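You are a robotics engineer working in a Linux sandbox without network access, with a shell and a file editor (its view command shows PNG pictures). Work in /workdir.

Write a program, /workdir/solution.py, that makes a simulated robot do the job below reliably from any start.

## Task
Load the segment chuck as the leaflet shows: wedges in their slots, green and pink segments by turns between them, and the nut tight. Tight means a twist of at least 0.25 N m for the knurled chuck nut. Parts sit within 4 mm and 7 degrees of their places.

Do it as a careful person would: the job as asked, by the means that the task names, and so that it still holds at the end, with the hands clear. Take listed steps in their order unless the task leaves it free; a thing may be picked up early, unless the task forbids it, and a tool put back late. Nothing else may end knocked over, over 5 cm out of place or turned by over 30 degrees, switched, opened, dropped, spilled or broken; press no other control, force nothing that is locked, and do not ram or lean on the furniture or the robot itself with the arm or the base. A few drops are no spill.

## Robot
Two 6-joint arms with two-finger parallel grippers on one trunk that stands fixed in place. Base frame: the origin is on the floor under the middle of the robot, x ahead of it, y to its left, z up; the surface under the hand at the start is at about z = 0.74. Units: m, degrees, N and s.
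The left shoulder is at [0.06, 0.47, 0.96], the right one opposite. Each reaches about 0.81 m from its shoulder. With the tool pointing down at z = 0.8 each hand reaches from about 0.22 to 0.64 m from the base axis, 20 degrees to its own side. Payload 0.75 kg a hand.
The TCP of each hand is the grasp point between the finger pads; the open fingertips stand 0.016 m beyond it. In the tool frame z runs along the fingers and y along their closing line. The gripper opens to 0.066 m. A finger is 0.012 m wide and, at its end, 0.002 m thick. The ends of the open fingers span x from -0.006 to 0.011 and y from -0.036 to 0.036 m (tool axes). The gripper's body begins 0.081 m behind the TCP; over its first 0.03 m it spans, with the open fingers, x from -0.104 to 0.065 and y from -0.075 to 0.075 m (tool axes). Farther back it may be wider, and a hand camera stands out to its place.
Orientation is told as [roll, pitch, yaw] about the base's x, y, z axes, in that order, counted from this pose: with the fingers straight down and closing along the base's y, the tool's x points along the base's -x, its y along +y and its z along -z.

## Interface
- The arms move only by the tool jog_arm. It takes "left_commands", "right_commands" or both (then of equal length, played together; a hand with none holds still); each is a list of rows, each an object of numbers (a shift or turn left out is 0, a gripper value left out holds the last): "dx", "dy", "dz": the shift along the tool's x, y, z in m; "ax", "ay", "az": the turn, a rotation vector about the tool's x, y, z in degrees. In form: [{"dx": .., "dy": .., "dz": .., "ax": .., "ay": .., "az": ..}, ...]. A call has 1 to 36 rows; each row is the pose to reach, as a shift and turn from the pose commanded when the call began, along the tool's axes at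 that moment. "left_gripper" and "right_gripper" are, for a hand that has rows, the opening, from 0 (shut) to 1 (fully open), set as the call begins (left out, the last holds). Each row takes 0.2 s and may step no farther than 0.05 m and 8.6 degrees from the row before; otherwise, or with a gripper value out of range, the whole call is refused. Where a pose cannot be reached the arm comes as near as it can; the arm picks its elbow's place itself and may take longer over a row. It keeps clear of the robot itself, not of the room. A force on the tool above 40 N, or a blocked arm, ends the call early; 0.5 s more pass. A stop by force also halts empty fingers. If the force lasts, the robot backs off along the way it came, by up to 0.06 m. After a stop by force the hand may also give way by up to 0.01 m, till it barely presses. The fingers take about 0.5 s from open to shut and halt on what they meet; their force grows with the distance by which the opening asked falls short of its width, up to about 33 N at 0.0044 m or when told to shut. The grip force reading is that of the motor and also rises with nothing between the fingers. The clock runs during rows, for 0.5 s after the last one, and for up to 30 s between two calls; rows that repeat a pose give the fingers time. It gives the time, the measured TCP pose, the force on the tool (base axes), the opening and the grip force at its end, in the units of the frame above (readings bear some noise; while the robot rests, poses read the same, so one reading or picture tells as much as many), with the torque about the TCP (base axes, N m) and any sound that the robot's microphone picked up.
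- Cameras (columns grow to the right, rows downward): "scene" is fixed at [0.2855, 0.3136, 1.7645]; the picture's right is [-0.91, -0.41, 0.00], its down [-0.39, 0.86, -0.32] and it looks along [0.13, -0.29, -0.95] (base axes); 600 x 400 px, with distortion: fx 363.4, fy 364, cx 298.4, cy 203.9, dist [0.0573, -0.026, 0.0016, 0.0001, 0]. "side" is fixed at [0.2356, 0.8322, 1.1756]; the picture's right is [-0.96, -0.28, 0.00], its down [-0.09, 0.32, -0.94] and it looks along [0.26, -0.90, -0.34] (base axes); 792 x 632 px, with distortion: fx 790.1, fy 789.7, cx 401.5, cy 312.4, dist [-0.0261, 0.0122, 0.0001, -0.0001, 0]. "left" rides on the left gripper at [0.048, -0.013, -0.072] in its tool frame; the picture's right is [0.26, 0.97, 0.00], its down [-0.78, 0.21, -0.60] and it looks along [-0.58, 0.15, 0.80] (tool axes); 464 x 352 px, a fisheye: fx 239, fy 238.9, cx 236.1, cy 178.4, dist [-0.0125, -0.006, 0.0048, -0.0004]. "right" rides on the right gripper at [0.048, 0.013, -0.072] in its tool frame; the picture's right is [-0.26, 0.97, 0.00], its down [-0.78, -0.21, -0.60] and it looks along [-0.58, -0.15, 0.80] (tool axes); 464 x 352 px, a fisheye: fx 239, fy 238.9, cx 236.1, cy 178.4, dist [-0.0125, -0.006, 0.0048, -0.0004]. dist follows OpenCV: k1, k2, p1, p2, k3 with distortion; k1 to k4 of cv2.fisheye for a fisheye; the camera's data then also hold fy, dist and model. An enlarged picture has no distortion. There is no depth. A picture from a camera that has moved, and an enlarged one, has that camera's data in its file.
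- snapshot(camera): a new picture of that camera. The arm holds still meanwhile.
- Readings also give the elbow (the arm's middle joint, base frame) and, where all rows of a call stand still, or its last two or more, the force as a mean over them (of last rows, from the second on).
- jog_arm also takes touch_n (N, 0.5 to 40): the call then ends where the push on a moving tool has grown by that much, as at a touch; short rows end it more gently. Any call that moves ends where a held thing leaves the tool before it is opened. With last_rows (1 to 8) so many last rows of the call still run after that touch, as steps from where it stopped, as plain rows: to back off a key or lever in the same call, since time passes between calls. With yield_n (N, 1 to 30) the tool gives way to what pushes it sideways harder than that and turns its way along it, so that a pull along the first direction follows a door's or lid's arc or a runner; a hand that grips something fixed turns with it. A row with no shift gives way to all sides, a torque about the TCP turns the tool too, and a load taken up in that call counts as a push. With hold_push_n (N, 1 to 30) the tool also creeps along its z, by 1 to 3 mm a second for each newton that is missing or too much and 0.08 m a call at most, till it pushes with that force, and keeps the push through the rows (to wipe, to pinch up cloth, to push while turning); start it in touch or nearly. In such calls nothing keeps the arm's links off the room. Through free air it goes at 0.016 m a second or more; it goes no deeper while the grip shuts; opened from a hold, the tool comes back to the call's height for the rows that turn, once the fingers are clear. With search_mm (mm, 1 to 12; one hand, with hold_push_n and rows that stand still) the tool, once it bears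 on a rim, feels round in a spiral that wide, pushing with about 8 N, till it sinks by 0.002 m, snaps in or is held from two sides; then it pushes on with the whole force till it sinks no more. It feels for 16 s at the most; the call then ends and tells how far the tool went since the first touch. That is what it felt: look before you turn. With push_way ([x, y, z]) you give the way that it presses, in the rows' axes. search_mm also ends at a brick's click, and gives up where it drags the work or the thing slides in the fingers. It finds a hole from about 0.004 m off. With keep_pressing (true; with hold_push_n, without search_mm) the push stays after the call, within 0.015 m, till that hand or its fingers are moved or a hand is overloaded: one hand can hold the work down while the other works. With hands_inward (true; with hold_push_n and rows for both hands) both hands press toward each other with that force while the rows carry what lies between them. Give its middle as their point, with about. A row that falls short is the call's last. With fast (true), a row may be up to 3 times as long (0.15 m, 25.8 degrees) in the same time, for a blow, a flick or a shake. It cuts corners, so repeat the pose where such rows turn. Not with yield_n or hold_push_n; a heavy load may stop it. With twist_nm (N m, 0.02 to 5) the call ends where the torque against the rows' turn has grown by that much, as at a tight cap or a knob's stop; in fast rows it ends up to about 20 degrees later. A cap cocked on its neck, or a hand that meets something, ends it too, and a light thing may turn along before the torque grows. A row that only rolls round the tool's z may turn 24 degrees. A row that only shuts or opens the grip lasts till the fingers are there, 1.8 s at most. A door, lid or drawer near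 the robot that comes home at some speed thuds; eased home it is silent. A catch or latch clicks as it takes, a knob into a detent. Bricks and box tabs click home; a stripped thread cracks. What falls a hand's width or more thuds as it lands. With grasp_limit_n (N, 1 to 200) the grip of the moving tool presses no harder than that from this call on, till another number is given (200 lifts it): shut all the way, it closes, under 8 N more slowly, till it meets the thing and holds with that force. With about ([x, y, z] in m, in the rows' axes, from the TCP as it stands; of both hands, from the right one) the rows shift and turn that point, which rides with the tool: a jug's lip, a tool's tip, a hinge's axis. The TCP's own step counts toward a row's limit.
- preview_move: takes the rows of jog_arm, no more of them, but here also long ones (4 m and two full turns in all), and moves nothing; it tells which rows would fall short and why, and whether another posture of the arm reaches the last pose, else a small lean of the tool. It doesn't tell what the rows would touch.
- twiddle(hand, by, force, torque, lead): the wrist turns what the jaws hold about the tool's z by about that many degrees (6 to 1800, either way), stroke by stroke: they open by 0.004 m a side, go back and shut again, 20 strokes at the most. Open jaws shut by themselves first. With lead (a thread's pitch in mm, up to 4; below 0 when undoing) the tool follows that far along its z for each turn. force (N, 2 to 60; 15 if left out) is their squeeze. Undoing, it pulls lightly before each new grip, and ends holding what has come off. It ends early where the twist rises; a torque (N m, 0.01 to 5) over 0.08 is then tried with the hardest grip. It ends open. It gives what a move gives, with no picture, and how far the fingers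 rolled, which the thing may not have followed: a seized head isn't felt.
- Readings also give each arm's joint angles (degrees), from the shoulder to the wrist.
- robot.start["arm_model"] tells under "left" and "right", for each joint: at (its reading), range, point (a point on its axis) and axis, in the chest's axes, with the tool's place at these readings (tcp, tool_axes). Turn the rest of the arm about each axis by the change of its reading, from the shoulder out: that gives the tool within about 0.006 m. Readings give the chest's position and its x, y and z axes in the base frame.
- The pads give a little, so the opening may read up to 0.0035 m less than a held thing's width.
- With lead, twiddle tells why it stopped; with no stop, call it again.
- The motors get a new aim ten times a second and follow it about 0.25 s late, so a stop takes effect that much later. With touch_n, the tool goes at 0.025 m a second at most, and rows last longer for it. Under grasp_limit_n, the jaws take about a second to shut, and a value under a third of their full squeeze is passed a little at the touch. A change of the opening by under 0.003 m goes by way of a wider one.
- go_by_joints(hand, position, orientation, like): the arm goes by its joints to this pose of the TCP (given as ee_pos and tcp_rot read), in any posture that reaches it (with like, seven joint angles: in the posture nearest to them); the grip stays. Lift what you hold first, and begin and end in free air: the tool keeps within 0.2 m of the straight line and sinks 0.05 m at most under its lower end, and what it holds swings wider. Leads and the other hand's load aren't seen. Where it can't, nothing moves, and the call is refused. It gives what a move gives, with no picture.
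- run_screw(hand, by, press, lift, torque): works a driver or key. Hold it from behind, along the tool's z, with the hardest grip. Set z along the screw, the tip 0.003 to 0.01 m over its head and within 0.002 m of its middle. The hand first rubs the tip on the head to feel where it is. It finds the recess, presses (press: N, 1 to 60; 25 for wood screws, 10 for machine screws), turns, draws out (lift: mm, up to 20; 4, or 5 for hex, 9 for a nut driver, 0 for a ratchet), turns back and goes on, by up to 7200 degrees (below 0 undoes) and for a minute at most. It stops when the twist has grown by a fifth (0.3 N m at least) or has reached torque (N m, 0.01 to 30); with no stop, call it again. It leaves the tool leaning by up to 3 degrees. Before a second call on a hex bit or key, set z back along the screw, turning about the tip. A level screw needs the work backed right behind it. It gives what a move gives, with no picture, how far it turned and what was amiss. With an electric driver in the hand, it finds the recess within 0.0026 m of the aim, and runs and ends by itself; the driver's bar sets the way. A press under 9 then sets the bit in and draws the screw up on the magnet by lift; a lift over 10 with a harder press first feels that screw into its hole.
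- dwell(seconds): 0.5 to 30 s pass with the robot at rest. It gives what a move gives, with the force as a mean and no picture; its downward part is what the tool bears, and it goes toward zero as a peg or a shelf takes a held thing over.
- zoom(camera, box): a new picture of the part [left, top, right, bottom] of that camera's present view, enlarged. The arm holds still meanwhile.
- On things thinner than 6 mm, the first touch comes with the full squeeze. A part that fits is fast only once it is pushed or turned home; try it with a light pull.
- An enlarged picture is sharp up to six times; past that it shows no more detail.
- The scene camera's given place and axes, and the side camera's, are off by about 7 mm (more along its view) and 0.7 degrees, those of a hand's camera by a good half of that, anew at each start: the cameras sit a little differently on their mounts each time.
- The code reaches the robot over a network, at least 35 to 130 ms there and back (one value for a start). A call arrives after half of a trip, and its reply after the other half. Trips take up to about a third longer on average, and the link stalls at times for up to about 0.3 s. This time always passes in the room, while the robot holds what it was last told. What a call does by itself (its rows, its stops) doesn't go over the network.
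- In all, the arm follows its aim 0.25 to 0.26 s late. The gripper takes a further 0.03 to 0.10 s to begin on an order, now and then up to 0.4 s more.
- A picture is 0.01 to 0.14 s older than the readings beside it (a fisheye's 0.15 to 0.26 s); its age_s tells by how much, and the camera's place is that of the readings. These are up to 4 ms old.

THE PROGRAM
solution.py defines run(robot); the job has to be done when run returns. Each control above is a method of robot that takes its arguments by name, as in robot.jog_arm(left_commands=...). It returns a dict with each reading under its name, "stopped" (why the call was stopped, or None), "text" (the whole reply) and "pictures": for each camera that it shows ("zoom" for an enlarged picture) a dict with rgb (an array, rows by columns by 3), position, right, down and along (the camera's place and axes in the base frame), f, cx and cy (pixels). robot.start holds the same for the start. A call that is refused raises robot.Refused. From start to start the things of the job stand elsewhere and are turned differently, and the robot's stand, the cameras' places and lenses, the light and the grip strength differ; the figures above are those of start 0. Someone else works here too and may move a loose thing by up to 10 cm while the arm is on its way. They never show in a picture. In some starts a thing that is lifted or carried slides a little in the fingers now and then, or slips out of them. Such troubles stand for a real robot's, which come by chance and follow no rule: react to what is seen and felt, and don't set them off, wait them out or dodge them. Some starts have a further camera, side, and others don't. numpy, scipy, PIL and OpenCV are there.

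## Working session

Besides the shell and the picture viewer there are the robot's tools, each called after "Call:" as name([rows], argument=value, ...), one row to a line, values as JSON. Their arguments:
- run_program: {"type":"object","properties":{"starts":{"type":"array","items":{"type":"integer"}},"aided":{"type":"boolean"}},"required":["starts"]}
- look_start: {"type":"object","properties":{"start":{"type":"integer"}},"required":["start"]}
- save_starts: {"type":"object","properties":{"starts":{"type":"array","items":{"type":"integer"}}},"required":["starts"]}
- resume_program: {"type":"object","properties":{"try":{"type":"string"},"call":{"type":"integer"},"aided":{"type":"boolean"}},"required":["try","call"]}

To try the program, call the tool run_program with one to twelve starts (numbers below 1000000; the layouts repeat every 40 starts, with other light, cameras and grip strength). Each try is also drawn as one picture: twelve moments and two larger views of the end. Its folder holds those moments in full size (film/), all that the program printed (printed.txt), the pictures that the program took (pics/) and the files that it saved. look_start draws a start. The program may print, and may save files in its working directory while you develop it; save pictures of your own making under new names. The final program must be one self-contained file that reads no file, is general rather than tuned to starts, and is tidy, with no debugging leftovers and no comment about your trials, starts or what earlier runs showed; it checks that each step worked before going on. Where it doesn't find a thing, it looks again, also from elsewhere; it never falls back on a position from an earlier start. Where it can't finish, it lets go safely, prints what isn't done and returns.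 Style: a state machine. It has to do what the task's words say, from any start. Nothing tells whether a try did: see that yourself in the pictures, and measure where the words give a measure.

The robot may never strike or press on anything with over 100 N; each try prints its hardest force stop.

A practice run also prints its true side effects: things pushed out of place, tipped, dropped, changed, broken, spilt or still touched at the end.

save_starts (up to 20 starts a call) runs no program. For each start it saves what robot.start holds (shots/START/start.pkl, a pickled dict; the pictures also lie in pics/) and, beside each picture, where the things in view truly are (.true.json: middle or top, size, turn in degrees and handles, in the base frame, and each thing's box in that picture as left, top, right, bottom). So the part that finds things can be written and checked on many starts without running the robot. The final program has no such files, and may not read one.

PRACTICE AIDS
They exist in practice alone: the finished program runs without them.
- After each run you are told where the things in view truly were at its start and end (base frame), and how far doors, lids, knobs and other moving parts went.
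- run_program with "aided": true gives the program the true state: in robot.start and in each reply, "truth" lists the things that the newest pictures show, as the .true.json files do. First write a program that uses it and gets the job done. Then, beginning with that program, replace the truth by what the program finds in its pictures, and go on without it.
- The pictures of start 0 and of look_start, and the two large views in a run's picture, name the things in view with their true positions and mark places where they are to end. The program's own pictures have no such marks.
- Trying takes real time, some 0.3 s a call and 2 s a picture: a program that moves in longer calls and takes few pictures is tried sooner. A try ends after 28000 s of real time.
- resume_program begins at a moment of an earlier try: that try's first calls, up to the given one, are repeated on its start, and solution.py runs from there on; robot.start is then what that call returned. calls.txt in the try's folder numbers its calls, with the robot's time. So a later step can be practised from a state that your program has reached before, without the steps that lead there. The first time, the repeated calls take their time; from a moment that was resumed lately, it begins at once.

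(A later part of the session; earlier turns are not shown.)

```bash
cd /workdir && cat src/e_arm.py src/f_bench.py
```

```text
# ---------------------------------------------------------------- arms

class Trouble(Exception):
    """A step did not go as it should."""


OPEN = 0.066
PLAY = np.array([0.19, 0.64, 0.30, 0.05, 0.05, 0.18]) * DEG   # half the lead that friction takes up
PLAY_PER_REACH = np.array([0, 0.53, 0, 0, 0, 0]) * DEG         # for each metre beyond the first half
PLAY_PER_WEIGHT = np.array([0.03, 0.09, 0, 0, 0, 0]) * DEG     # for each newton that is carried
WEIGHT = {"wedge": 2.2, "green": 2.6, "pink": 2.6, "plate": 2.1, "collar": 0.1, "nut": 1.5}
TOUCH = 3.8                                                    # an empty hand that reads more, upward, bears on something
MOST_SAG = 2.5 * DEG
LEAST_TURN = np.array([0.04, 0.05, 0.05, 0, 0, 0.1]) * DEG     # a joint with less to do is left at rest
SCATTER = 0.12 * DEG                                           # of where a joint comes to rest
STIFFNESS = np.array([80.0, 260.0, 220.0, 75.0, 140.0, 30.0])  # N m a radian
STEADY_ERRORS = np.r_[np.full(6, 2.2 * DEG), 8 * MM, 8 * MM, 2 * MM]
POSTURE_ERRORS = np.r_[np.full(3, 1.6 * MM), np.full(3, 0.5 * DEG)]
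SLOW, FAST = 0.018, 0.04                                       # the longest steps of a row
EASE_IN, EASE_OUT = (0.2, 0.5, 0.8), (0.06, 0.12, 0.25, 0.45, 0.7)
STAND = (0.205, 0.85)                                          # x and z below which the robot's stand is in the way
HAND_CORNERS = np.array([(x, side * y, z) for side in (-1, 1) for x, y, z in
                         ((0, 35, 16), (25, 79, -75), (-25, 79, -75), (71, 30, -66), (-115, 28, -98))]) * MM
ROW_KEYS = ("dx", "dy", "dz", "ax", "ay", "az")


def eased(length):
    """Shares of a way, one a row, that would take so many rows at full speed."""
    for count in itertools.count(1):
        speeds = np.minimum(np.r_[EASE_IN, np.ones(count)][:count], np.r_[EASE_OUT, np.ones(count)][count - 1::-1])
        if speeds.sum() >= length:
            return np.cumsum(speeds) / speeds.sum()


class Arm:
    """One arm: it learns from its camera how far its readings are off, and leads each joint by its friction."""

    def __init__(self, robot, side):
        self.robot, self.side = robot, side
        self.chain = Chain(robot.start["arm_model"][side], robot.start["chest position"])
        self.errors = np.zeros(15)       # joint offsets, shift of the base, step of the tool in this posture
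        self.doubt = np.diag(np.r_[STEADY_ERRORS, POSTURE_ERRORS] ** 2)
        self.load = None                 # the held body, in the tool frame
        self.hold = None                 # its pose as it was gripped, or after it last slid
        self.glimpse = None              # its pose as the last picture alone showed it
        self.q = None
        self.read(robot.start)
        self.command = self.q
        self.sag = np.zeros(6)           # the command's lead at which friction bears nothing
        self.sag_doubt = np.full(6, DEG ** 2)
        self.way = np.zeros(6)           # how each joint was last driven
        self.parked = False
        view = View(robot.start["pictures"][side])
        self.mount = find_mount(view, inverse(self.chain.forward(self.q)) @ view.told, self.gap).camera

    def read(self, reply):
        R = Rotation.from_euler("xyz", reply[self.side + "_tcp_rot"], degrees=True).as_matrix() * (-1, 1, -1)
        q = self.chain.solve(pose(reply[self.side + "_ee_pos"], R))[0]
        if self.q is not None:
            keep = np.r_[np.ones(9), np.full(6, np.exp(-norm(q - self.q) / (50 * DEG)))]
            self.errors *= keep
            self.doubt *= np.outer(keep, keep)
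            self.doubt[9:, 9:] += np.diag(POSTURE_ERRORS ** 2) * (1 - keep[-1] ** 2)
        self.q, self.gap, self.force = q, reply[self.side + "_finger_gap"], np.array(reply[self.side + "_force"])
        self.twist = -R[:, 2] @ reply[self.side + "_moment"]

    def carry(self, body):
        self.load = body.at(inverse(self.tool) @ body.T)
        self.hold, self.glimpse = self.load.T, None

    @property
    def weight(self):
        return WEIGHT[self.load.kind] if self.load else 0.0

    @property
    def play(self):
        reach = norm((self.tool[:3, 3] - self.chain.shoulder)[:2])
        return PLAY + PLAY_PER_REACH * (reach - 0.5) + PLAY_PER_WEIGHT * self.weight

    @property
    def bears(self):
        return self.force[2] > TOUCH - self.weight

    def true_pose(self, q):
        return shifted(nudged(self.chain.forward(q + self.errors[:6]), self.errors[9:]), self.errors[6:9])

    @property
    def tool(self):
        return self.true_pose(self.q)

    @property
    def camera(self):
        return self.tool @ self.mount

    def solve(self, tools):
        """Joint readings at which the tool truly has these poses, and the stretch that is left."""
        q, slack = self.chain.solve(shifted(tools, -self.errors[6:9]) @ inverse(nudged(pose(), self.errors[9:])))
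        return q - self.errors[:6], slack

    def strain(self, tools):
        """How near these poses are to the arm's limits or its stand: small is easy, infinite is beyond them."""
        q, slack = self.solve(tools)
        room = np.minimum(q - self.chain.limits[:, 0], self.chain.limits[:, 1] - q) / DEG
        room = np.min([room[..., 1] - 1, room[..., 5] - 5, q[..., 4] / DEG - 12, room[..., [0, 2, 3, 4]].min(-1) - 3], 0)
        corners = tools[..., (0, 2), :3] @ HAND_CORNERS.T + (tools[..., (0, 2), 3] - STAND)[..., None]
        room = np.minimum(room, corners.max(-2).min(-1) / (2 * MM))
        return np.where((room > 0) & (slack > 4 * MM), 6 * np.exp(-abs(room) / 4) + 0.05 / abs(slack), np.inf)

    # -- what the camera teaches

    def camera_slopes(self):
        R, p = self.mount[:3, :3], self.mount[:3, 3]
        to_camera = np.block([[R.T, R.T @ np.cross(np.eye(3), p).T], [np.zeros((3, 3)), R.T]])
        return to_camera @ np.c_[self.chain.jacobian(self.q + self.errors[:6]),
                                 np.r_[self.tool[:3, :3].T, np.zeros((3, 3))], np.eye(6)]

    def camera_spread(self):
        slopes = self.camera_slopes()
        return np.linalg.cholesky(slopes @ self.doubt @ slopes.T)

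    def learn(self, fit):
        slopes = self.camera_slopes()
        before = slopes @ self.doubt @ slopes.T
        gain = self.doubt @ slopes.T @ np.linalg.inv(before)
        self.doubt -= gain @ (before - fit.covariance) @ gain.T
        self.doubt[9:, 9:] += np.diag((0.4 * POSTURE_ERRORS) ** 2)
        for _ in range(2):
            self.errors += gain @ difference(self.camera, fit.camera)

    def picture(self):
        return View(self.robot.snapshot(camera=self.side)["pictures"][self.side],
                    finger_bodies(inverse(self.mount), self.gap))

    # -- moving

    def send(self, commands, gap=None):
        """Runs the motors through these joint angles; a gap is set as they start."""
        fingers = {} if gap is None else {self.side + "_gripper": float(np.clip(gap / OPEN, 0, 1))}
        while len(commands):
            start = self.chain.forward(self.command)
            steps = [np.zeros(6)]
            while len(commands) and len(steps) <= 36 and norm(steps[-1][3:]) < 140 * DEG:
                jump = difference(start, self.chain.forward(commands[0])) - steps[-1]
                share = 1 / max(1, np.ceil(norm(jump[:3]) / 0.049), np.ceil(norm(jump[3:]) / (8.4 * DEG)))
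                self.command = self.command + (commands[0] - self.command) * share
                steps.append(difference(start, self.chain.forward(self.command)).round(9))
                commands = commands[1:] if share == 1 else commands
            rows = [dict(zip(ROW_KEYS, map(float, np.r_[step[:3], step[3:] / DEG]))) for step in steps[1:]]
            reply = self.robot.jog_arm(**{self.side + "_commands": rows}, **fingers)
            self.read(reply)
            fingers = {}
            if reply["stopped"] or "out of reach" in reply["text"]:
                self.forget_command()
            if reply["stopped"]:
                raise Trouble(f"the {self.side} arm {reply['stopped']}")

    def forget_command(self):
        """For when the robot has set the motors' aim by itself."""
        self.command, self.way = self.q + self.sag, np.zeros(6)
        self.sag_doubt[:] = DEG ** 2

    def follow(self, path, gap=None, lead=0):
        """Moves the joints through these readings, each led by its friction in the way that it turns."""
        commands, last, play = [], self.q, self.play
        self.way = np.zeros(6)
        for q in path:
            turns = abs(q - last) > LEAST_TURN
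            self.way = np.where(turns, np.sign(q - last), self.way)
            last = np.where(turns, q, last)
            commands.append(np.clip(q + self.sag + play * self.way + lead, *self.chain.limits.T))
        self.sag_doubt += (0.04 * DEG) ** 2 + (0.03 * norm(path[-1] - self.q)) ** 2
        self.parked = False
        self.send(commands, gap)

    def hang_free(self):
        """Learns the sag from where the joints came to rest, with nothing but friction holding them back."""
        lead, play = self.command - self.q, self.play
        gain = abs(self.way) * self.sag_doubt / (self.sag_doubt + SCATTER ** 2)
        self.sag += gain * (lead - play * self.way - self.sag)
        self.sag = np.clip(self.sag, lead - play - 2 * SCATTER, lead + play + 2 * SCATTER)
        self.sag_doubt *= 1 - gain
        astray = np.where(abs(self.sag) > MOST_SAG, self.sag, 0)
        self.command, self.sag = self.command - astray, self.sag - astray

    def relax(self):
        """Takes the push off the tool without moving it."""
        self.send(np.linspace(self.command, self.q + self.sag, 4)[1:])

    def within_reach(self, T):
        """The pose, drawn toward the shoulder as far as it is too distant."""
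        inward = unit((self.chain.shoulder - T[:3, 3]) * (1, 1, 0))
        for _ in range(4):
            T = shifted(T, inward * max(0, 4 * MM - self.solve(T)[1]))
        return T

    def line(self, start, goal, stride):
        """Joint readings along a straight line, easing in and out."""
        a, b = (self.solve(self.within_reach(T))[0] for T in (start, goal))
        samples = [self.true_pose(q) for q in np.linspace(a, b, 7)]
        turn = sum(norm(difference(A, B)[3:]) for A, B in zip(samples, samples[1:]))
        way = goal[:3, 3] - start[:3, 3]
        poses = [pose(start[:3, 3] + way * share, self.true_pose(a + (b - a) * share)[:3, :3])
                 for share in eased(max(norm(way) / stride, turn / (7 * DEG)))]
        return [self.solve(self.within_reach(T))[0] for T in poses]

    def path(self, goals, stride):
        return [q for start, goal in zip([self.tool, *goals], goals) for q in self.line(start, goal, stride)]

    def move(self, *goals, stride=SLOW, gap=None):
        """Goes through free air by way of these poses."""
        self.follow(self.path(goals, stride), gap)
        self.hang_free()

    def miss(self, goal, point=(0, 0, 0)):
        """How far the tool's point is from its goal; heights count by half and a degree counts as a millimetre."""
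        shift = (apply(goal, point) - apply(self.tool, point)) * (1, 1, 0.5)
        return max(norm(shift), norm(difference(self.tool, goal)[3:]) / DEG * MM)

    def settle(self, goal, tolerance, point=(0, 0, 0), tries=2):
        for _ in range(tries):
            if self.miss(goal, point) > tolerance:
                self.move(goal)

    def sink(self, goal, enough=1.5 * MM):
        """Goes down to a pose, unless it comes to bear on something before; gives the height that is left."""
        aim = goal
        for _ in range(3):
            self.follow(self.path([aim], SLOW))
            left = (self.tool - goal)[2, 3]
            if self.bears:
                break
            self.hang_free()
            if left < enough:
                break
            aim = shifted(goal, -UP * left / 2)
        return left

    def grip(self, gap):
        self.send([self.command], gap)
        self.sag_doubt += (0.5 * DEG) ** 2

    def roll(self, angle, step, twist=None):
        """Turns the last joint alone; tells whether the given twist has stopped it."""
        rows = [{"az": float(angle * share / DEG)} for share in eased(abs(angle) / step)]
        reply = self.robot.jog_arm(**{self.side + "_commands": rows}, **({"twist_nm": twist} if twist else {}))
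        self.read(reply)
        self.command = self.command + np.eye(6)[5] * angle
        if reply["stopped"]:
            self.forget_command()
            if "torque grew" not in reply["stopped"]:
                raise Trouble(f"the {self.side} arm {reply['stopped']}")
        return bool(reply["stopped"])


# ---------------------------------------------------------------- the bench and the hand on it

ORDER = ["wedge"] * 6 + ["green"] * 3 + ["pink"] * 3 + ["plate", "collar", "nut"]
ROUND = ("plate", "collar", "nut")
WEDGE_TOP = FLOOR + HEIGHT["wedge"]
HUB_TOP = WEDGE_TOP + HEIGHT["plate"]
COLLAR_TOP = HUB_TOP + HEIGHT["collar"]


# A place has a pose in the chuck's frame and a way in. The part's foot is first held at the height "hover",
# then lowered to "gate", both at the radial offset "aside" where it has more room, and only there brought over
# its place. On its way down from there it passes ledges on which it may catch.
Place = namedtuple("Place", "pose aside hover gate ledges")


def round_pose(radius, angle):
    return pose(heading(angle) * radius + UP * FLOOR, rot(UP * angle))


PLACES = {("slot", k): Place(round_pose(0.0643, k * 60 * DEG), -0.004, 0.047, 0.0325, [STAR_TOP]) for k in range(6)}
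PLACES.update({("pocket", k): Place(round_pose(0.0784, (k + 0.5) * 60 * DEG), 0.004, 0.056, 0.042,
                                    [RIM_TOP - MM, STAR_TOP]) for k in range(6)})
PLACES.update({(kind, 0): Place(pose(UP * z), 0.0, 0.110, 0.099, [STUD_TOP - MM])
               for kind, z in zip(ROUND, (WEDGE_TOP, HUB_TOP, COLLAR_TOP))})


def leaflet_body(middle, yaw):
    """The leaflet on its stand, from the middle of its front edge."""
    shape = Shape(1.0)
    low = np.array([(0, -0.215, 0), (0.25, -0.215, 0), (0.25, 0.215, 0), (0, 0.215, 0)])
    shape.add_solid(low, low + np.outer((1, 0, 0, 1), (0.14, 0, 0)) + UP * 0.265)
    return Body("leaflet", flat_pose(*middle[:2], yaw), shape)


class Bench:
    """What is known of the table and of the things on it."""

    def __init__(self):
        self.chuck = None
        self.leaflet = None
        self.edge = None      # x of the table's near edge
        self.loose = []
        self.seated = {}
        self.lane = []        # the chuck along the way that it is to be slid

    def bodies(self, without=None):
        return [b for b in [self.chuck, *self.seated.values(), *self.loose] if b is not without]

    def obstacles(self, without=None):
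        return self.bodies(without) + [self.leaflet]

    def place_pose(self, place):
        """The pose of a part in its place; a segment's is midway between the wedges as they lie."""
        T = self.chuck.T @ PLACES[place].pose
        beside = [self.seated.get(("slot", (place[1] + n) % 6)) for n in (0, 1)]
        if place[0] == "pocket" and all(beside):
            offsets = [difference(self.place_pose(("slot", (place[1] + n) % 6)), wedge.T)
                       for n, wedge in enumerate(beside)]
            T = T @ pose((0, np.mean([step[1] + 0.012 * step[5] for step in offsets]), 0))
        return T

    def place_of(self, part):
        """The place that a part sits in, if any."""
        places = [place for place, body in self.seated.items() if body is part] or self.free_places(part.kind)
        for place in places:
            step = difference(self.chuck.T @ PLACES[place].pose @ pose(part.shape.middle),
                              part.T @ pose(part.shape.middle))
            tilt = np.arccos(min(part.T[2, 2], 1)) if part.kind in ROUND else norm(step[3:])
            if norm(step[:3]) < 3.5 * MM and tilt < 5 * DEG:
                return place
        return None

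    def next_kind(self):
        missing = list(ORDER)
        for body in self.seated.values():
            missing.remove(body.kind)
        return missing[0] if missing else None

    def free_places(self, kind):
        if kind in ROUND:
            return [(kind, 0)]
        if kind == "wedge":
            return [("slot", k) for k in range(6) if ("slot", k) not in self.seated]
        taken = [(k, body.kind) for (name, k), body in self.seated.items() if name == "pocket"]
        return [("pocket", k) for k in range(6) if ("pocket", k) not in self.seated
                and all(((k - other) % 2 == 0) == (kind == colour) for other, colour in taken)]

    def room(self, points, without=None):
        """Each point's distance from the nearest thing or edge of the table."""
        gaps = [body.distance(points) for body in self.obstacles(without) + self.lane]
        return np.min(gaps + [points[:, 0] - self.edge], 0)


def box_points(x, y, z):
    """Points on the lower face and the sides of a box in the tool frame."""
    axes = [np.linspace(a, b, int((b - a) / 0.013) + 2) for a, b in (x, y, z)]
    points = np.array(list(itertools.product(*axes)))
    return points[np.isin(points[:, 0], x) | np.isin(points[:, 1], y) | (points[:, 2] == z[1])]


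HAND_BODY = np.concatenate([box_points((-0.025, 0.025), (-0.079, 0.079), (-0.100, -0.075)),
                            box_points((-0.040, 0.024), (-0.033, 0.033), (-0.190, -0.110)),
                            box_points((-0.115, -0.045), (-0.028, 0.028), (-0.120, -0.098)),
                            box_points((0.040, 0.071), (-0.030, 0.030), (-0.090, -0.066))])


def finger_points(side):
    outlines = [finger_outline(side, rise * MM) for rise in (0, 3, 6, 10, 15, 21, 28, 36, 44, 52, 60)]
    middles = [(outline + np.roll(outline, 1, 0)) / 2 for outline in outlines]
    root = box_points((-0.030, 0.031), (0.004, 0.036), (-0.070, -0.044)) * (1, side, 1)
    return np.concatenate(outlines + middles + [root])


FINGER_POINTS = {side: finger_points(side) for side in (-1, 1)}


def hand_points(gap):
    return np.concatenate([FINGER_POINTS[side] + (0, side * gap / 2, 0) for side in (-1, 1)] + [HAND_BODY])


def clearance(tools, points, obstacles, enough=0.04):
    """For each tool pose, how far these points of the tool stay from the obstacles, and from the table."""
    placed = np.einsum("nij,pj->npi", tools[:, :3, :3], points) + tools[:, None, :3, 3]
    gaps = np.full(placed.shape[:2], enough)
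    for body in obstacles:
        near = norm(placed - body.middle) < body.shape.radius + enough
        near &= placed[..., 2] < apply(body.T, body.shape.corners)[:, 2].max() + enough
        if near.any():
            gaps[near] = np.minimum(gaps[near], body.distance(placed[near]))
    return gaps.min(1), placed[..., 2].min(1) - TABLE_Z
```

```bash
cd /workdir && cat src/g_look.py src/h_plan.py
```

```text
# ---------------------------------------------------------------- looking with a hand's camera

SEEN = 0.45        # the share of a body's edges that must be found for it to count as seen
SMALL = ("wedge", "collar", "nut")
CLOSE_IN, WIDE_IN = (3.5, 3, 2.5, 2.5), (9, 7, 5, 3.5, 2.5, 2.5)
LOOSE_SPREAD = spread((2.5 * MM, 2.5 * MM, 0.3 * MM), (0.3 * DEG, 0.3 * DEG, 5 * DEG))
SEATED_SPREAD = spread((0.5 * MM, 0.5 * MM, 0.2 * MM), (0.2 * DEG, 0.2 * DEG, 0.7 * DEG))
LET_GO_SPREAD = spread((1.5 * MM, 1.5 * MM, 1.0 * MM), (DEG, DEG, 2 * DEG))
NUT_SPREAD = spread((0.3 * MM, 0.3 * MM, 1.5 * MM), (0.3 * DEG, 0.3 * DEG, 0))


def total(fit):
    return fit.support @ fit.counts


def measure_load(arm, bench, view):
    """Finds how the held part sits in the fingers, and gives the share of its edges that was found.

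    A picture tells a small part's tilt less well than the grip did, so that tilt is kept until the part slides.
    """
    back = inverse(arm.mount)
    others = [body.at(inverse(arm.camera) @ body.T) for body in bench.bodies()]
    last = arm.hold if arm.glimpse is None else arm.glimpse
    pad = apply(inverse(last), PAD)

    def fit_from(T, reaches):
        return fit_edges(view, pose(), FIXED, [arm.load.at(T)], [spread(1.5 * MM, 3 * DEG, pad)], others, reaches)

    best = max((fit_from(back @ last, reaches) for reaches in (CLOSE_IN, WIDE_IN)), key=lambda fit: fit.support[0])
    if best.support[0] < 0.7:
        for angle in np.array([0, -7, 7, -15, 15, -25, 25]) * DEG:
            T = back @ pose(PAD, rot(Y * angle)) @ pose(-PAD) @ last
            shifts = grid((0.012, 0.002, 0.016), 0.002) @ back[:3, :3].T
            start = inverse(search_shift(view, pose(), [arm.load.at(T)], others, shifts, 2.0)[0]) @ T
            best = max(best, fit_from(start, STEP_DOWN), key=lambda fit: fit.support[0])
    if best.support[0] > SEEN:
        seen = arm.mount @ best.bodies[0].T
        slid = max(norm(apply(seen, pad) - PAD) / MM, norm(difference(last, seen)[3:]) / (1.3 * DEG))
        if slid > (4 if arm.glimpse is None else 1.3):
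            arm.hold = seen @ inverse(last) @ arm.hold
        arm.glimpse = seen
        if arm.load.kind in SMALL:
            room = spread(0.8 * MM, np.array([0.8, 0.35, 1.0]) * DEG, pad, arm.hold[:3, :3].T)
            seen = arm.mount @ fit_edges(view, pose(), FIXED, best.bodies, [room], others, CLOSE_IN,
                                         [pose(), back @ arm.hold]).bodies[0].T
        arm.load = arm.load.at(seen)
    return best.support[0]


def look(arm, bench, focus=None):
    """Learns from one picture where the hand truly is; gives the focus as it is seen, or None."""
    view = arm.picture()
    if arm.load:
        if measure_load(arm, bench, view) < SEEN:
            raise Trouble(f"the {arm.load.kind} is not seen in the fingers")
        view.riders.append(arm.load.at(inverse(arm.mount) @ arm.load.T))
    camera, room = arm.camera, arm.camera_spread()
    bodies = [body for body in bench.bodies() if body is focus or norm(body.middle - camera[:3, 3]) < 0.4
              and view.shows(view.project(apply(inverse(camera) @ body.T, body.shape.corners)), 0).any()]
    if not bodies:
        return None
    spreads = [FIXED if body is bench.chuck else LOOSE_SPREAD if body in bench.loose
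               else NUT_SPREAD if body.kind == "nut" else LET_GO_SPREAD if body is focus else SEATED_SPREAD
               for body in bodies]
    distance = norm((focus or bodies[0]).middle - camera[:3, 3])
    width = 3 * norm(room[:2] + distance * np.array([room[4], -room[3]])).max() + 3 * MM
    shifts = grid((width, width, 0), width / 10) @ camera[:3, :3].T
    anchors = [camera] + [body.T for body in bodies]
    starts = search_shift(view, camera, bodies, [], shifts, 2.0, 1 if width < 0.016 else 3)
    fit = max((fit_edges(view, start, room, bodies, spreads, reaches=WIDE_IN, anchors=anchors)
               for start in [camera] + starts), key=total)
    seen = (fit.support > SEEN) & (fit.counts >= 8)
    if fit.counts[seen].sum() < 0.4 * fit.counts.sum() or not seen.any():
        return None
    arm.learn(fit)
    for body, found, good, count in zip(bodies, fit.bodies, seen, fit.counts):
        if good and body is not bench.chuck and (body is focus or count >= 40 and body not in bench.loose):
            body.T = found.T
    return focus if focus and seen[bodies.index(focus)] else None


# ---------------------------------------------------------------- planning

X, Y = np.eye(3)[:2]
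PAD = np.array([0.003, 0.0, 0.013])     # the point of the tool that goes to a grip's contact point
SEGMENT_GRIPS = [(X, 0.026, [(0, 0, 66, 0), (0, 0, 56, 0.6), (0, 9, 66, 1), (0, -9, 66, 1), (0, 0, 42, 2)]),
                 (Y, 0.064, [(6, 0, 66, 9), (2, 0, 45, 9)])]
AROUND = [heading(np.array(angle * DEG)) for angle in range(0, 180, 15)]

# For each kind: closing axis, width along it, and contact points (mm) with what each costs.
GRIPS = {
    "wedge": [(Y, 0.022, [(3, 0, 18.5, 0), (3, 0, 22, 0.4), (-6, 0, 21, 1.5), (12, 0, 21, 1.5), (3, 0, 12, 0.3)]),
              (X, 0.051, [(0, 0, 14, 2), (0, 0, 20, 2.2)])],
    "green": SEGMENT_GRIPS,
    "pink": SEGMENT_GRIPS,
    "plate": [(axis, 0.038, [(0, 0, 14, 0), (0, 0, 17, 0.3)]) for axis in AROUND],
    "collar": [(axis, 0.030, [(0, 0, 4.8, 0), (0, 0, 6.3, 0.5), (0, 0, 7.5, 1)]) for axis in AROUND],
    "nut": [(axis, 0.0424, [(0, 0, 9, 0)]) for axis in AROUND],
    "chuck": [(axis, 0.008, [(*axis[:2] * radius, 26, 0) for radius in (96, -96)]) for axis in AROUND],
}
SKEWS = [(yaw, tilt) for yaw in (-24, -12, 0, 12, 24) for tilt in (-20, -10, 0, 10, 20) if yaw or tilt]
MOST_LEAN = 56 * DEG
RELAY_COST = 9.0
NEAREST = 0.345                         # a hand that pulls the chuck nearer would meet the robot's stand

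Grasps = namedtuple("Grasps", "tools widths costs contacts")
Pick = namedtuple("Pick", "cost arm part tool width place")


@lru_cache(None)
def all_grasps(kind):
    """Tool poses in the part's frame."""
    found = []
    pad = PAD * (0, 0, 1) if kind == "nut" else PAD
    for axis, width, contacts in GRIPS[kind]:
        for (*contact, cost), angle, flip in itertools.product(contacts, np.arange(0, 360, 8) * DEG, (1, -1)):
            z = rot(axis * angle) @ -UP
            R = np.c_[np.cross(axis * flip, z), axis * flip, z]
            found.append((pose(np.array(contact) * MM - R @ pad, R), width, cost, np.array(contact) * MM))
    return Grasps(*map(np.array, zip(*found)))


def subset(grasps, keep):
    return Grasps(*(column[keep] for column in grasps))


def grasps_from_above(kind, T):
    """The grasps of a part at this pose that come from above and close about level."""
    grasps = all_grasps(kind)
    heights = T[2, :3] @ grasps.tools[:, :3, :3]
    return subset(grasps, (heights[:, 2] < -np.cos(MOST_LEAN)) & (abs(heights[:, 1]) < 0.6))


def skewed(grasps, T):
    """Grasps a little askew to the part's faces; they reach farther but only serve to fetch it nearer."""
    grasps = subset(grasps, (grasps.costs < 0.5) & (grasps.widths < 0.03))
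    found = []
    for (tool, width, cost, contact), (yaw, tilt) in itertools.product(zip(*grasps), SKEWS):
        R = rot(T[2, :3] * yaw * DEG) @ rot(np.cross(T[2, :3], tool[:3, 1]) * tilt * DEG)
        found.append((pose(contact - R @ contact, R) @ tool, width + 0.012, 4 + (abs(yaw) + abs(tilt)) / 4, contact))
    return [Grasps(*map(np.array, zip(*found)))] if found else []


def effort(arm, tools):
    """The cost of these tool poses for the arm, obstacles aside."""
    lean = np.arccos(np.clip(-tools[..., 2, 2], -1, 1))
    return arm.strain(tools) + np.where(lean < MOST_LEAN + 8 * DEG, (lean / (28 * DEG)) ** 2, np.inf)


def opening(width):
    return np.minimum(width + 0.018, OPEN)


def with_crowding(costs, tools, gaps, obstacles, own=None):
    """The costs, raised where the hand would come close to something."""
    costs = costs.copy()
    gaps = np.broadcast_to(gaps, costs.shape)
    for gap in np.unique(gaps):
        test = np.isfinite(costs) & (gaps == gap)
        if test.any():
            points = hand_points(gap)
            free, height = clearance(tools[test], points, obstacles, 0.02)
            fits = (free > 1.5 * MM) & (height > 1.2 * MM)
            if own is not None:
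                fits &= clearance(tools[test], points, [own], 0.002)[0] > 0.5 * MM
            costs[test] += np.where(fits, 3 * np.exp(-abs(free) / (4 * MM)), np.inf)
    return costs


def taking_costs(bench, arm, part, grasps):
    tools = part.T @ grasps.tools
    return with_crowding(grasps.costs + effort(arm, tools), tools, opening(grasps.widths),
                         bench.obstacles(part), part)


def place_poses(bench, place):
    """The poses that a part may have at the place."""
    T = bench.place_pose(place)
    turns = np.arange(0, 360, 15) * DEG if place[0] in ROUND else [0]
    return np.array([T @ pose(R=rot(UP * turn)) for turn in turns])


def seating_costs(bench, arm, place, holds, widths):
    """For each hold (tool pose in the part's frame), the least cost of seating, and the part's pose for it."""
    poses = place_poses(bench, place)
    tools = poses[:, None] @ holds
    rise = PLACES[place].hover - PLACES[place].pose[2, 3]
    costs = effort(arm, tools) + arm.strain(shifted(tools, UP * rise))
    if place[0] == "nut":
        costs += np.where(tools[..., 2, 2] < -np.cos(4 * DEG), 1 + arm.solve(tools)[0][..., 5] / np.pi, np.inf) * 3
    best = costs.argmin(0), np.arange(len(holds))
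    obstacles = [] if place[0] in ROUND else bench.obstacles()
    return with_crowding(costs[best], tools[best], widths + 0.008, obstacles), poses[best[0]]


def staging_poses(bench, kind, without=None):
    """Upright poses on free stretches of the table, and a cost for being cramped."""
    spots = grid((0.21, 0.42, 0), 0.03) + (0.45, 0, TABLE_Z + 0.01)
    room = bench.room(spots, without) - norm(SHAPES[kind].corners[:, :2]).max()
    yaws = [0] if kind in ROUND else np.arange(0, 360, 20) * DEG
    found = [(flat_pose(x, y, yaw), 3 * np.exp(-free / 0.025))
             for (x, y, _), free in zip(spots, room) if free > 0.022 for yaw in yaws]
    return map(np.array, zip(*found))


def staging_values(bench, arms, kind, without=None):
    """Staging poses, and for each what it would cost to bring a part from there into the chuck."""
    poses, cramp = staging_poses(bench, kind, without)
    if bench.lane:
        far = np.min([norm(poses[:, :2, 3] - arm.chain.shoulder[:2]) for arm in arms], 0)
        return poses, cramp + (np.maximum(abs(far - 0.4) - 0.06, 0) / 0.05) ** 2
    grasps = grasps_from_above(kind, pose())
    values = 40 + 100 * norm(poses[:, :2, 3] - bench.chuck.T[:2, 3])
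    for arm in arms:
        onward = grasps.costs + np.min([seating_costs(bench, arm, place, grasps.tools, grasps.widths)[0]
                                        for place in bench.free_places(kind)], 0)
        best = [i for i in np.argsort(onward)[:60] if np.isfinite(onward[i])]
        if best:
            values = np.minimum(values, (effort(arm, poses[:, None] @ grasps.tools[best]) + onward[best]).min(1))
    return poses, values + cramp


def best_staging(bench, arm, poses, values, hold, width, without=None):
    """The cost of the best staging pose for a part in this hold, and that pose."""
    costs = values + effort(arm, poses @ hold)
    near = np.argsort(costs)[:25]
    costs = with_crowding(costs[near], poses[near] @ hold, width + 0.012, bench.obstacles(without))
    return costs.min(), poses[near[costs.argmin()]]


def direct_picks(bench, arms, parts, places):
    """The cheapest pick for each pair of a part and a place."""
    picks = {}
    upright = grasps_from_above(parts[0].kind, pose())
    for arm in arms:
        seating = [seating_costs(bench, arm, place, upright.tools, upright.widths)[0] for place in places]
        useful = np.isfinite(seating).any(0)
        if not useful.any():
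            continue
        grasps = subset(upright, useful)
        for i, part in enumerate(parts):
            level = abs(grasps.tools[:, :3, 1] @ part.T[2, :3]) < 0.3
            taking = np.where(level, taking_costs(bench, arm, part, grasps), np.inf)
            for j, place in enumerate(places):
                costs = taking + seating[j][useful]
                best = costs.argmin()
                if costs[best] < (picks[i, j].cost if (i, j) in picks else np.inf):
                    picks[i, j] = Pick(costs[best], arm, part, grasps.tools[best], grasps.widths[best], place)
    return picks


def relay_pick(bench, arms, part):
    """The cheapest pick that brings the part to a better spot on the table."""
    poses, values = staging_values(bench, arms, part.kind, part)
    square = grasps_from_above(part.kind, part.T)
    found = []
    for grasps in [square] + skewed(square, part.T):
        grasps = subset(grasps, grasps.tools[:, 2, 2] < -np.cos(MOST_LEAN + 8 * DEG))
        for arm in arms:
            taking = taking_costs(bench, arm, part, grasps)
            for i in np.argsort(taking)[:24]:
                if np.isfinite(taking[i]):
                    onward = best_staging(bench, arm, poses, values, grasps.tools[i], grasps.widths[i], part)[0]
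                    found.append(Pick(taking[i] + onward + RELAY_COST, arm, part, grasps.tools[i],
                                      grasps.widths[i], None))
        if any(pick.cost < 30 for pick in found):
            break
    return min(found, key=lambda pick: pick.cost, default=None)


def plan_pick(bench, arms, kind):
    """The next pick: parts are matched to places so that few need to be set down on the way."""
    parts = [part for part in bench.loose if part.kind == kind]
    places = bench.free_places(kind)
    picks = direct_picks(bench, arms, parts, places)
    costs = np.full((len(parts), len(places)), 2 * RELAY_COST)
    for pair, pick in picks.items():
        costs[pair] = min(pick.cost, costs[pair])
    choices = [slice(0, 6, 2), slice(1, 6, 2)] if kind == "green" and len(places) == 6 else [slice(None)]
    matches = [list(zip(rows, np.arange(len(places))[choice][columns]))
               for choice in choices for rows, columns in [linear_sum_assignment(costs[:, choice])]]
    pair = min(min(matches, key=lambda match: sum(costs[p] for p in match)), key=lambda p: costs[p])
    options = [picks.get(pair)]
    if costs[pair] >= 1.5 * RELAY_COST:
        options += list(picks.values()) + [relay_pick(bench, arms, part) for part in parts]
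    return min((pick for pick in options if pick and np.isfinite(pick.cost)), key=lambda p: p.cost, default=None)


def plan_drag(bench, arms):
    """Where to slide the empty chuck so that both arms reach into it, and the parts that are in the way."""
    here = bench.chuck.T[:3, 3]
    spots = here + grid((0.32, 0.24, 0), 0.01)
    spots = spots[spots[:, 0] > min(max(bench.edge + CHUCK_RADIUS, NEAREST), here[0] - MM)]
    far = np.array([norm((spots - arm.chain.shoulder)[:, :2]) for arm in arms])
    costs = (np.maximum(far - 0.53, 0) ** 2).sum(0) / 0.05 ** 2 + 3 * norm(spots - here)
    lanes = here + (spots - here) * np.linspace(0.08, 1, 12)[:, None, None]
    gaps = np.array([norm(lanes[..., None, :2] - apply(part.T, part.shape.corners)[::2, :2]).min(-1)
                     for part in bench.loose]) - CHUCK_RADIUS
    blocked = gaps.min(1) < 0.014
    costs += np.where(blocked, 2.5, 3 * np.exp(-abs(gaps[:, -1]) / 0.012)).sum(0)
    costs += np.where(bench.leaflet.distance(spots + UP * 0.005) > CHUCK_RADIUS + 0.02, 0, np.inf)
    best = costs.argmin()
    if norm(spots[best] - here) < 0.025:
        return None, []
    return spots[best], [part for part, in_way in zip(bench.loose, blocked[:, best]) if in_way]


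def drag_pick(bench, arms, spot):
    """The grasp of the rim, on its leading side, that serves both where the chuck stands and where it is to go."""
    chuck = bench.chuck
    way = spot - chuck.T[:3, 3]
    grasps = grasps_from_above("chuck", chuck.T)
    ahead = unit(grasps.contacts * (1, 1, 0)) @ (unit(way) @ chuck.T[:3, :3])
    grasps, ahead = subset(grasps, ahead > 0.9), ahead[ahead > 0.9]
    picks = []
    for arm in arms:
        lever = np.cross(chuck.T[:3, 3] - arm.chain.shoulder, unit(way))[2]
        costs = taking_costs(bench, arm, chuck, grasps) + 40 * (1 - ahead) + (lever / 0.25) ** 2
        for share in (0.5, 1):
            tools = shifted(chuck.T, way * share) @ grasps.tools
            costs = with_crowding(costs + arm.strain(tools), tools, opening(0.008), bench.obstacles(chuck))
        picks.append(Pick(costs.min(), arm, chuck, grasps.tools[costs.argmin()], 0.008, None))
    return min(picks, key=lambda pick: pick.cost)


def route(arm, bench, goal):
    """Poses that lead up and across to over the goal. An empty hand passes over all things, a part goes low."""
    start = arm.tool
    points = hand_points(arm.gap)
    if arm.load:
        points = np.r_[points, apply(arm.load.T, arm.load.shape.edges[::3, :3])]
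    lowest = TABLE_Z + (0.02 if arm.load else 0.118)
    floors = [T[2, 3] + max(0, lowest - apply(T, points)[:, 2].min()) for T in (start, goal)]
    found = []
    for rise in np.arange(0, 0.2, 0.015):
        ends = [shifted(T, UP * (max(floor, min(floors) + rise) - T[2, 3])) for T, floor in zip((start, goal), floors)]
        across = np.array([arm.true_pose(q) for q in arm.line(*ends, 0.02)])
        free, low = clearance(across, points, bench.obstacles() if bench.chuck else [], 0.02)
        found.append((min(free.min(), low.min()), ends))
        if found[-1][0] > 0.014:
            break
    above, over = max(found, key=lambda option: option[0])[1]
    return [above, over] if above[2, 3] > start[2, 3] + MM else [over]
```

```bash
cd /workdir && cat src/k_job.py
```

```text
# ---------------------------------------------------------------- the job

DRAG_PULL, DRAG_LIFT = 9.0, 7.0
STROKE, ROLL = 165 * DEG, 24 * DEG      # the wrist's way to either side, and its turn in a row
PITCH = 1.75 * MM
NUT_GRIP, NUT_OPENING = 0.014, 0.057    # the TCP's height over the nut's foot, and the gap that clears it
SNUG, ENOUGH, AMPLE = 0.15, 0.33, 0.42  # twists on the nut, N m
RETRY_OFFSETS = np.array([(0, 0, 0), (0, 0, 0), (0.5, 0.8, 0), (0.5, -0.8, 0), (-0.8, 0, 0)]) * MM


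def facing(arm, point):
    """The tool's axes with the fingers down and the camera looking toward a point."""
    way = point - arm.chain.shoulder
    return rot(UP * np.arctan2(way[1], way[0])) * (-1, 1, -1)


def at_height(T, height):
    return shifted(T, UP * (TABLE_Z + height - T[2, 3]))


class Job:
    """The state machine: each state does one step, checks it and gives the next state."""

    def __init__(self, robot):
        self.robot = robot
        self.arms = [Arm(robot, side) for side in ("left", "right")]
        self.bench = Bench()
        self.pick = None
        self.spot = None
        self.drags = 0
        self.troubles = 0
        self.strokes = 0
        self.idle_twists = []
        self.snug = False
        self.twist = 0.0
        self.calibrated = False

    def run(self, state):
        while state:
            try:
                state = state()
            except (Trouble, self.robot.Refused) as trouble:
                print(trouble)
                self.troubles += 1
                state = self.recover if self.troubles < 10 else None

    # -- steps that the states share

    def park(self, arm):
        if not arm.parked:
            spot = arm.chain.shoulder + (0.17, np.sign(arm.chain.shoulder[1]) * 0.17, 0.03)
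            arm.move(*route(arm, self.bench, pose(spot, facing(arm, spot))), stride=FAST)
            arm.parked = True

    def travel(self, arm, goal, gap=None):
        for other in self.arms:
            if other is not arm:
                self.park(other)
        arm.move(*route(arm, self.bench, goal), stride=FAST, gap=gap)

    def expect(self, arm, body):
        if not look(arm, self.bench, body):
            raise Trouble(f"the {body.kind} is not where it should be")

    def let_go(self, arm, gap, rise):
        arm.grip(gap)
        arm.load = None
        arm.move(shifted(arm.tool, UP * rise))

    # -- states

    def survey(self):
        for arm in self.arms:
            self.park(arm)
        survey(self.robot, self.bench)
        return self.plan if self.calibrated else self.calibrate

    def calibrate(self):
        chuck = self.bench.chuck
        for arm in self.arms:
            for turn, height in ((25 * DEG, 0.19), (-25 * DEG, 0.15)):
                R = rot(UP * turn) @ facing(arm, chuck.middle)
                goal = pose(chuck.T[:3, 3] + R[:, 0] * 0.11 + UP * height, R)
                while arm.solve(goal)[1] < 0.04:
                    goal = shifted(goal, facing(arm, chuck.middle)[:, 0] * 0.01)
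                self.travel(arm, goal)
                self.expect(arm, chuck)
        self.calibrated = True
        return self.plan

    def plan(self):
        bench = self.bench
        kind = bench.next_kind()
        bench.lane = []
        if kind is None:
            return self.reach_nut
        if not bench.seated and self.drags < 3:
            self.spot, in_way = plan_drag(bench, self.arms)
            if self.spot is not None:
                way = self.spot - bench.chuck.T[:3, 3]
                bench.lane = [bench.chuck.at(shifted(bench.chuck.T, way * k / 4)) for k in range(1, 5)]
                self.pick = relay_pick(bench, self.arms, in_way[0]) if in_way else drag_pick(bench, self.arms, self.spot)
                if self.pick and np.isfinite(self.pick.cost):
                    return self.take
                bench.lane = []
        self.pick = plan_pick(bench, self.arms, kind)
        if not self.pick:
            raise Trouble(f"no {kind} can be reached")
        return self.take

    def take(self):
        bench, (_, arm, part, hold, width, _) = self.bench, self.pick
        top = TABLE_Z + RIM_TOP if part is bench.chuck else apply(part.T, part.shape.corners)[:, 2].max()
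        over = UP * (top + 0.012 - apply(part.T @ hold, hand_points(width))[:, 2].min())
        self.travel(arm, shifted(part.T @ hold, over + UP * 0.02), opening(width))
        self.expect(arm, part)
        for _ in range(3):
            arm.move(shifted(part.T @ hold, over), stride=FAST)
            self.expect(arm, part)
            if arm.miss(arm.within_reach(shifted(part.T @ hold, over)), PAD) < 4 * MM:
                break
        goal = part.T @ hold
        arm.settle(arm.within_reach(shifted(goal, over)), min(2.5 * MM, (opening(width) - width) / 3), PAD)
        arm.sink(goal)
        arm.settle(goal, 1.3 * MM, PAD)
        if arm.miss(goal, PAD) > 3.5 * MM:
            raise Trouble(f"the fingers did not get round the {part.kind}")
        arm.grip(0)
        if not max(width - 0.017, 0.003) < arm.gap < width + 0.008:
            raise Trouble(f"the fingers did not close on the {part.kind}")
        if part is bench.chuck:
            return self.drag
        bench.loose.remove(part)
        arm.carry(part)
        arm.move(shifted(arm.tool, UP * 0.022))
        return self.seat if self.pick.place else self.set_down

    def drag(self):
        """Pulls the chuck along its lane, easing its weight; the motors lead by what the pull bends the arm."""
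        arm, bench = self.pick.arm, self.bench
        self.drags += 1
        start = arm.tool
        way = self.spot - bench.chuck.T[:3, 3]
        lead = arm.chain.jacobian(arm.q)[:3].T @ ((unit(way) * DRAG_PULL + UP * DRAG_LIFT) @ start[:3, :3]) / STIFFNESS
        for _ in range(int(norm(way) / 0.02) + 4):
            done = (arm.tool - start)[:3, 3] @ unit(way)
            if done > norm(way) - 0.006 or abs(lead[0]) > 6.5 * DEG:
                break
            try:
                arm.follow(arm.path([shifted(start, unit(way) * min(done + 0.022, norm(way)))], SLOW), lead=lead)
            except Trouble:
                break
            lead = arm.command - arm.q - arm.sag - arm.play * arm.way
        bench.chuck.T = shifted(bench.chuck.T, (arm.tool - start)[:3, 3] * (1, 1, 0))
        arm.relax()
        self.let_go(arm, 0.026, 0.03)
        return self.survey

    def seat(self):
        bench, arm, name = self.bench, self.pick.arm, self.pick.place
        place = PLACES[name]

        def aim(height, aside=0.0):
            return at_height(goal @ pose(offset + X * aside), height) @ inverse(arm.load.T)

        def best_pose():
            cost, poses = seating_costs(bench, arm, name, inverse(arm.load.T)[None], np.array([self.pick.width]))
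            return poses[0] if np.isfinite(cost[0]) else None

        def foot():
            return (arm.tool @ arm.load.T)[2, 3] - TABLE_Z

        for attempt, offset in enumerate(RETRY_OFFSETS):
            goal = best_pose()
            if goal is None:
                break
            if attempt == 0:
                self.travel(arm, aim(place.hover + 0.012, place.aside))
            else:
                arm.move(shifted(arm.tool, UP * (place.hover + 0.004 - foot())))
            for _ in range(4):
                self.expect(arm, bench.chuck)
                if arm.miss(arm.within_reach(aim(place.hover, place.aside)), arm.load.T[:3, 3]) < 3 * MM:
                    break
                arm.move(aim(place.hover, place.aside))
            if name[0] not in ROUND:
                goal = bench.place_pose(name)
            arm.move(*[aim(place.gate + 0.0035, place.aside)] * (place.aside != 0), aim(place.gate))
            self.expect(arm, bench.chuck)
            for _ in range(3):
                if arm.miss(aim(min(foot(), place.gate + MM)), arm.load.T[:3, 3]) > 0.7 * MM:
                    lower = min(foot() - 0.7 * MM, place.gate)
                    arm.move(aim(lower if lower > place.ledges[0] + MM else place.gate))
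            if name[0] == "nut":
                arm.sink(aim(STUD_TOP - 0.007))
                return self.start_nut
            if all(arm.sink(aim(ledge - 0.0055), 0.003) < 0.0035 for ledge in place.ledges) and self.press_home(arm, goal):
                part = bench.seated[name] = arm.load.at(goal)
                self.let_go(arm, arm.gap + 0.009, 0.035)
                self.expect(arm, part)
                if not bench.place_of(part):
                    bench.loose.append(bench.seated.pop(name))
                return self.plan
        arm.move(shifted(arm.tool, UP * (place.hover + 0.004 - foot())))
        return self.set_down

    def press_home(self, arm, goal):
        """Lowers the held part straight down until it stands; tells whether it has got to the goal's height."""
        for _ in range(3):
            left = (arm.tool @ arm.load.T - goal)[2, 3]
            arm.follow(arm.path([shifted(arm.tool, -UP * (left + 0.004))], SLOW))
            left = (arm.tool @ arm.load.T - goal)[2, 3]
            if left < MM or arm.bears:
                break
            arm.hang_free()
        return left < 0.0045

    def set_down(self):
        bench, arm = self.bench, self.pick.arm
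        poses, values = staging_values(bench, self.arms, arm.load.kind)
        values = values + 3 * norm(poses[:, :3, 3] - arm.tool[:3, 3])
        cost, goal = best_staging(bench, arm, poses, values, inverse(arm.load.T), arm.gap)
        self.travel(arm, shifted(goal, UP * 0.03) @ inverse(arm.load.T))
        look(arm, bench)
        arm.move(shifted(goal, UP * 0.012) @ inverse(arm.load.T))
        look(arm, bench)
        arm.settle(shifted(goal, UP * 0.010) @ inverse(arm.load.T), 2 * MM)
        if arm.sink(shifted(goal, -UP * 0.004) @ inverse(arm.load.T)) < 0.002:
            arm.sink(shifted(arm.tool, -UP * 0.006))
        part = arm.load.at(goal)
        bench.loose.append(part)
        self.let_go(arm, arm.gap + 0.016, 0.04)
        self.expect(arm, part)
        return self.plan

    def start_nut(self):
        """Turns the nut on to its thread, and tries it with a light pull."""
        arm, bench = self.pick.arm, self.bench
        before = arm.q[5]
        if arm.roll(STROKE - before, ROLL / 2, 2 * SNUG):
            arm.roll(before - arm.q[5], ROLL / 2)
        low = arm.tool
        arm.follow(arm.path([shifted(low, UP * 0.008)], SLOW))
        if (arm.tool - low)[2, 3] > 0.0045:
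            arm.move(shifted(arm.tool, UP * 0.012))
            raise Trouble("the nut did not take the thread")
        arm.relax()
        bench.seated["nut", 0] = arm.load.at(at_height(bench.chuck.T, (low @ arm.load.T)[2, 3] - TABLE_Z - MM))
        arm.load = None
        return self.grip_nut

    def reach_nut(self):
        nut = self.bench.seated["nut", 0]
        poses = [pose(nut.T[:3, 3] + UP * 0.05, facing(arm, nut.middle)) for arm in self.arms]
        arm, goal = min(zip(self.arms, poses), key=lambda pair: pair[0].strain(pair[1]))
        self.pick = Pick(0, arm, nut, None, None, ("nut", 0))
        self.travel(arm, goal, NUT_OPENING)
        arm.move(goal)
        self.expect(arm, nut)
        return self.grip_nut

    def grip_nut(self):
        arm, nut = self.pick.arm, self.bench.seated["nut", 0]
        arm.grip(NUT_OPENING)
        arm.roll(-STROKE - arm.q[5], ROLL)
        self.expect(arm, nut)
        goal = pose(nut.T[:3, 3] + UP * NUT_GRIP, rot(np.cross(arm.tool[:3, 2], -UP)) @ arm.tool[:3, :3])
        arm.settle(goal, 1.5 * MM, tries=3)
        if arm.miss(goal) > 3.5 * MM:
            raise Trouble("the fingers did not get round the nut")
        arm.grip(0)
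        if not 0.035 < arm.gap < 0.046:
            raise Trouble("the fingers did not close on the nut")
        return self.tighten if self.snug else self.turn_nut

    def turn_nut(self):
        """One stroke of the wrist, which ends early where the nut comes down on the collar."""
        arm, nut = self.pick.arm, self.bench.seated["nut", 0]
        before = arm.q[5]
        self.snug = arm.roll(STROKE - before, ROLL, SNUG)
        nut.T = shifted(nut.T, -UP * PITCH * (arm.q[5] - before) / (2 * np.pi))
        self.strokes += 1
        if self.strokes > 16:
            return self.finish
        if not self.snug:
            self.idle_twists.append(arm.twist)
        return self.grip_nut

    def tighten(self):
        """Turns in small steps until the twist is ample or the fingers slip."""
        arm = self.pick.arm
        idle = np.clip(np.median(self.idle_twists or [0.12]), 0.05, 0.2)
        twists, peaks = [0.0], [0.0]
        while peaks[-1] < AMPLE and len(peaks) < 40 and (len(peaks) < 8 or peaks[-1] > peaks[-6] + 0.02):
            arm.roll(4 * DEG, 3 * DEG)
            twists.append(arm.twist - idle)
            peaks.append(max(peaks[-1], np.mean(twists[-2:])))
        arm.relax()
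        self.twist = max(self.twist, peaks[-1])
        self.snug = peaks[-1] > SNUG
        self.strokes += 1
        return self.finish if self.twist > ENOUGH or self.strokes > 16 else self.grip_nut

    def finish(self):
        arm, nut = self.pick.arm, self.bench.seated["nut", 0]
        self.let_go(arm, NUT_OPENING, 0.04)
        self.expect(arm, nut)
        self.park(arm)
        print("twist", self.twist, "nut", nut.T[2, 3] - TABLE_Z - COLLAR_TOP)
        return None

    def recover(self):
        for arm in self.arms:
            arm.read(self.robot.dwell(seconds=0.5))
            if arm.load and arm.gap > 0.006:
                arm.move(shifted(arm.tool, UP * 0.03))
                return self.set_down
            arm.load = None
            if not arm.parked:
                self.let_go(arm, max(arm.gap + 0.009, 0.02), 0.03)
        return self.survey


def run(robot):
    job = Job(robot)
    job.run(job.survey)
```

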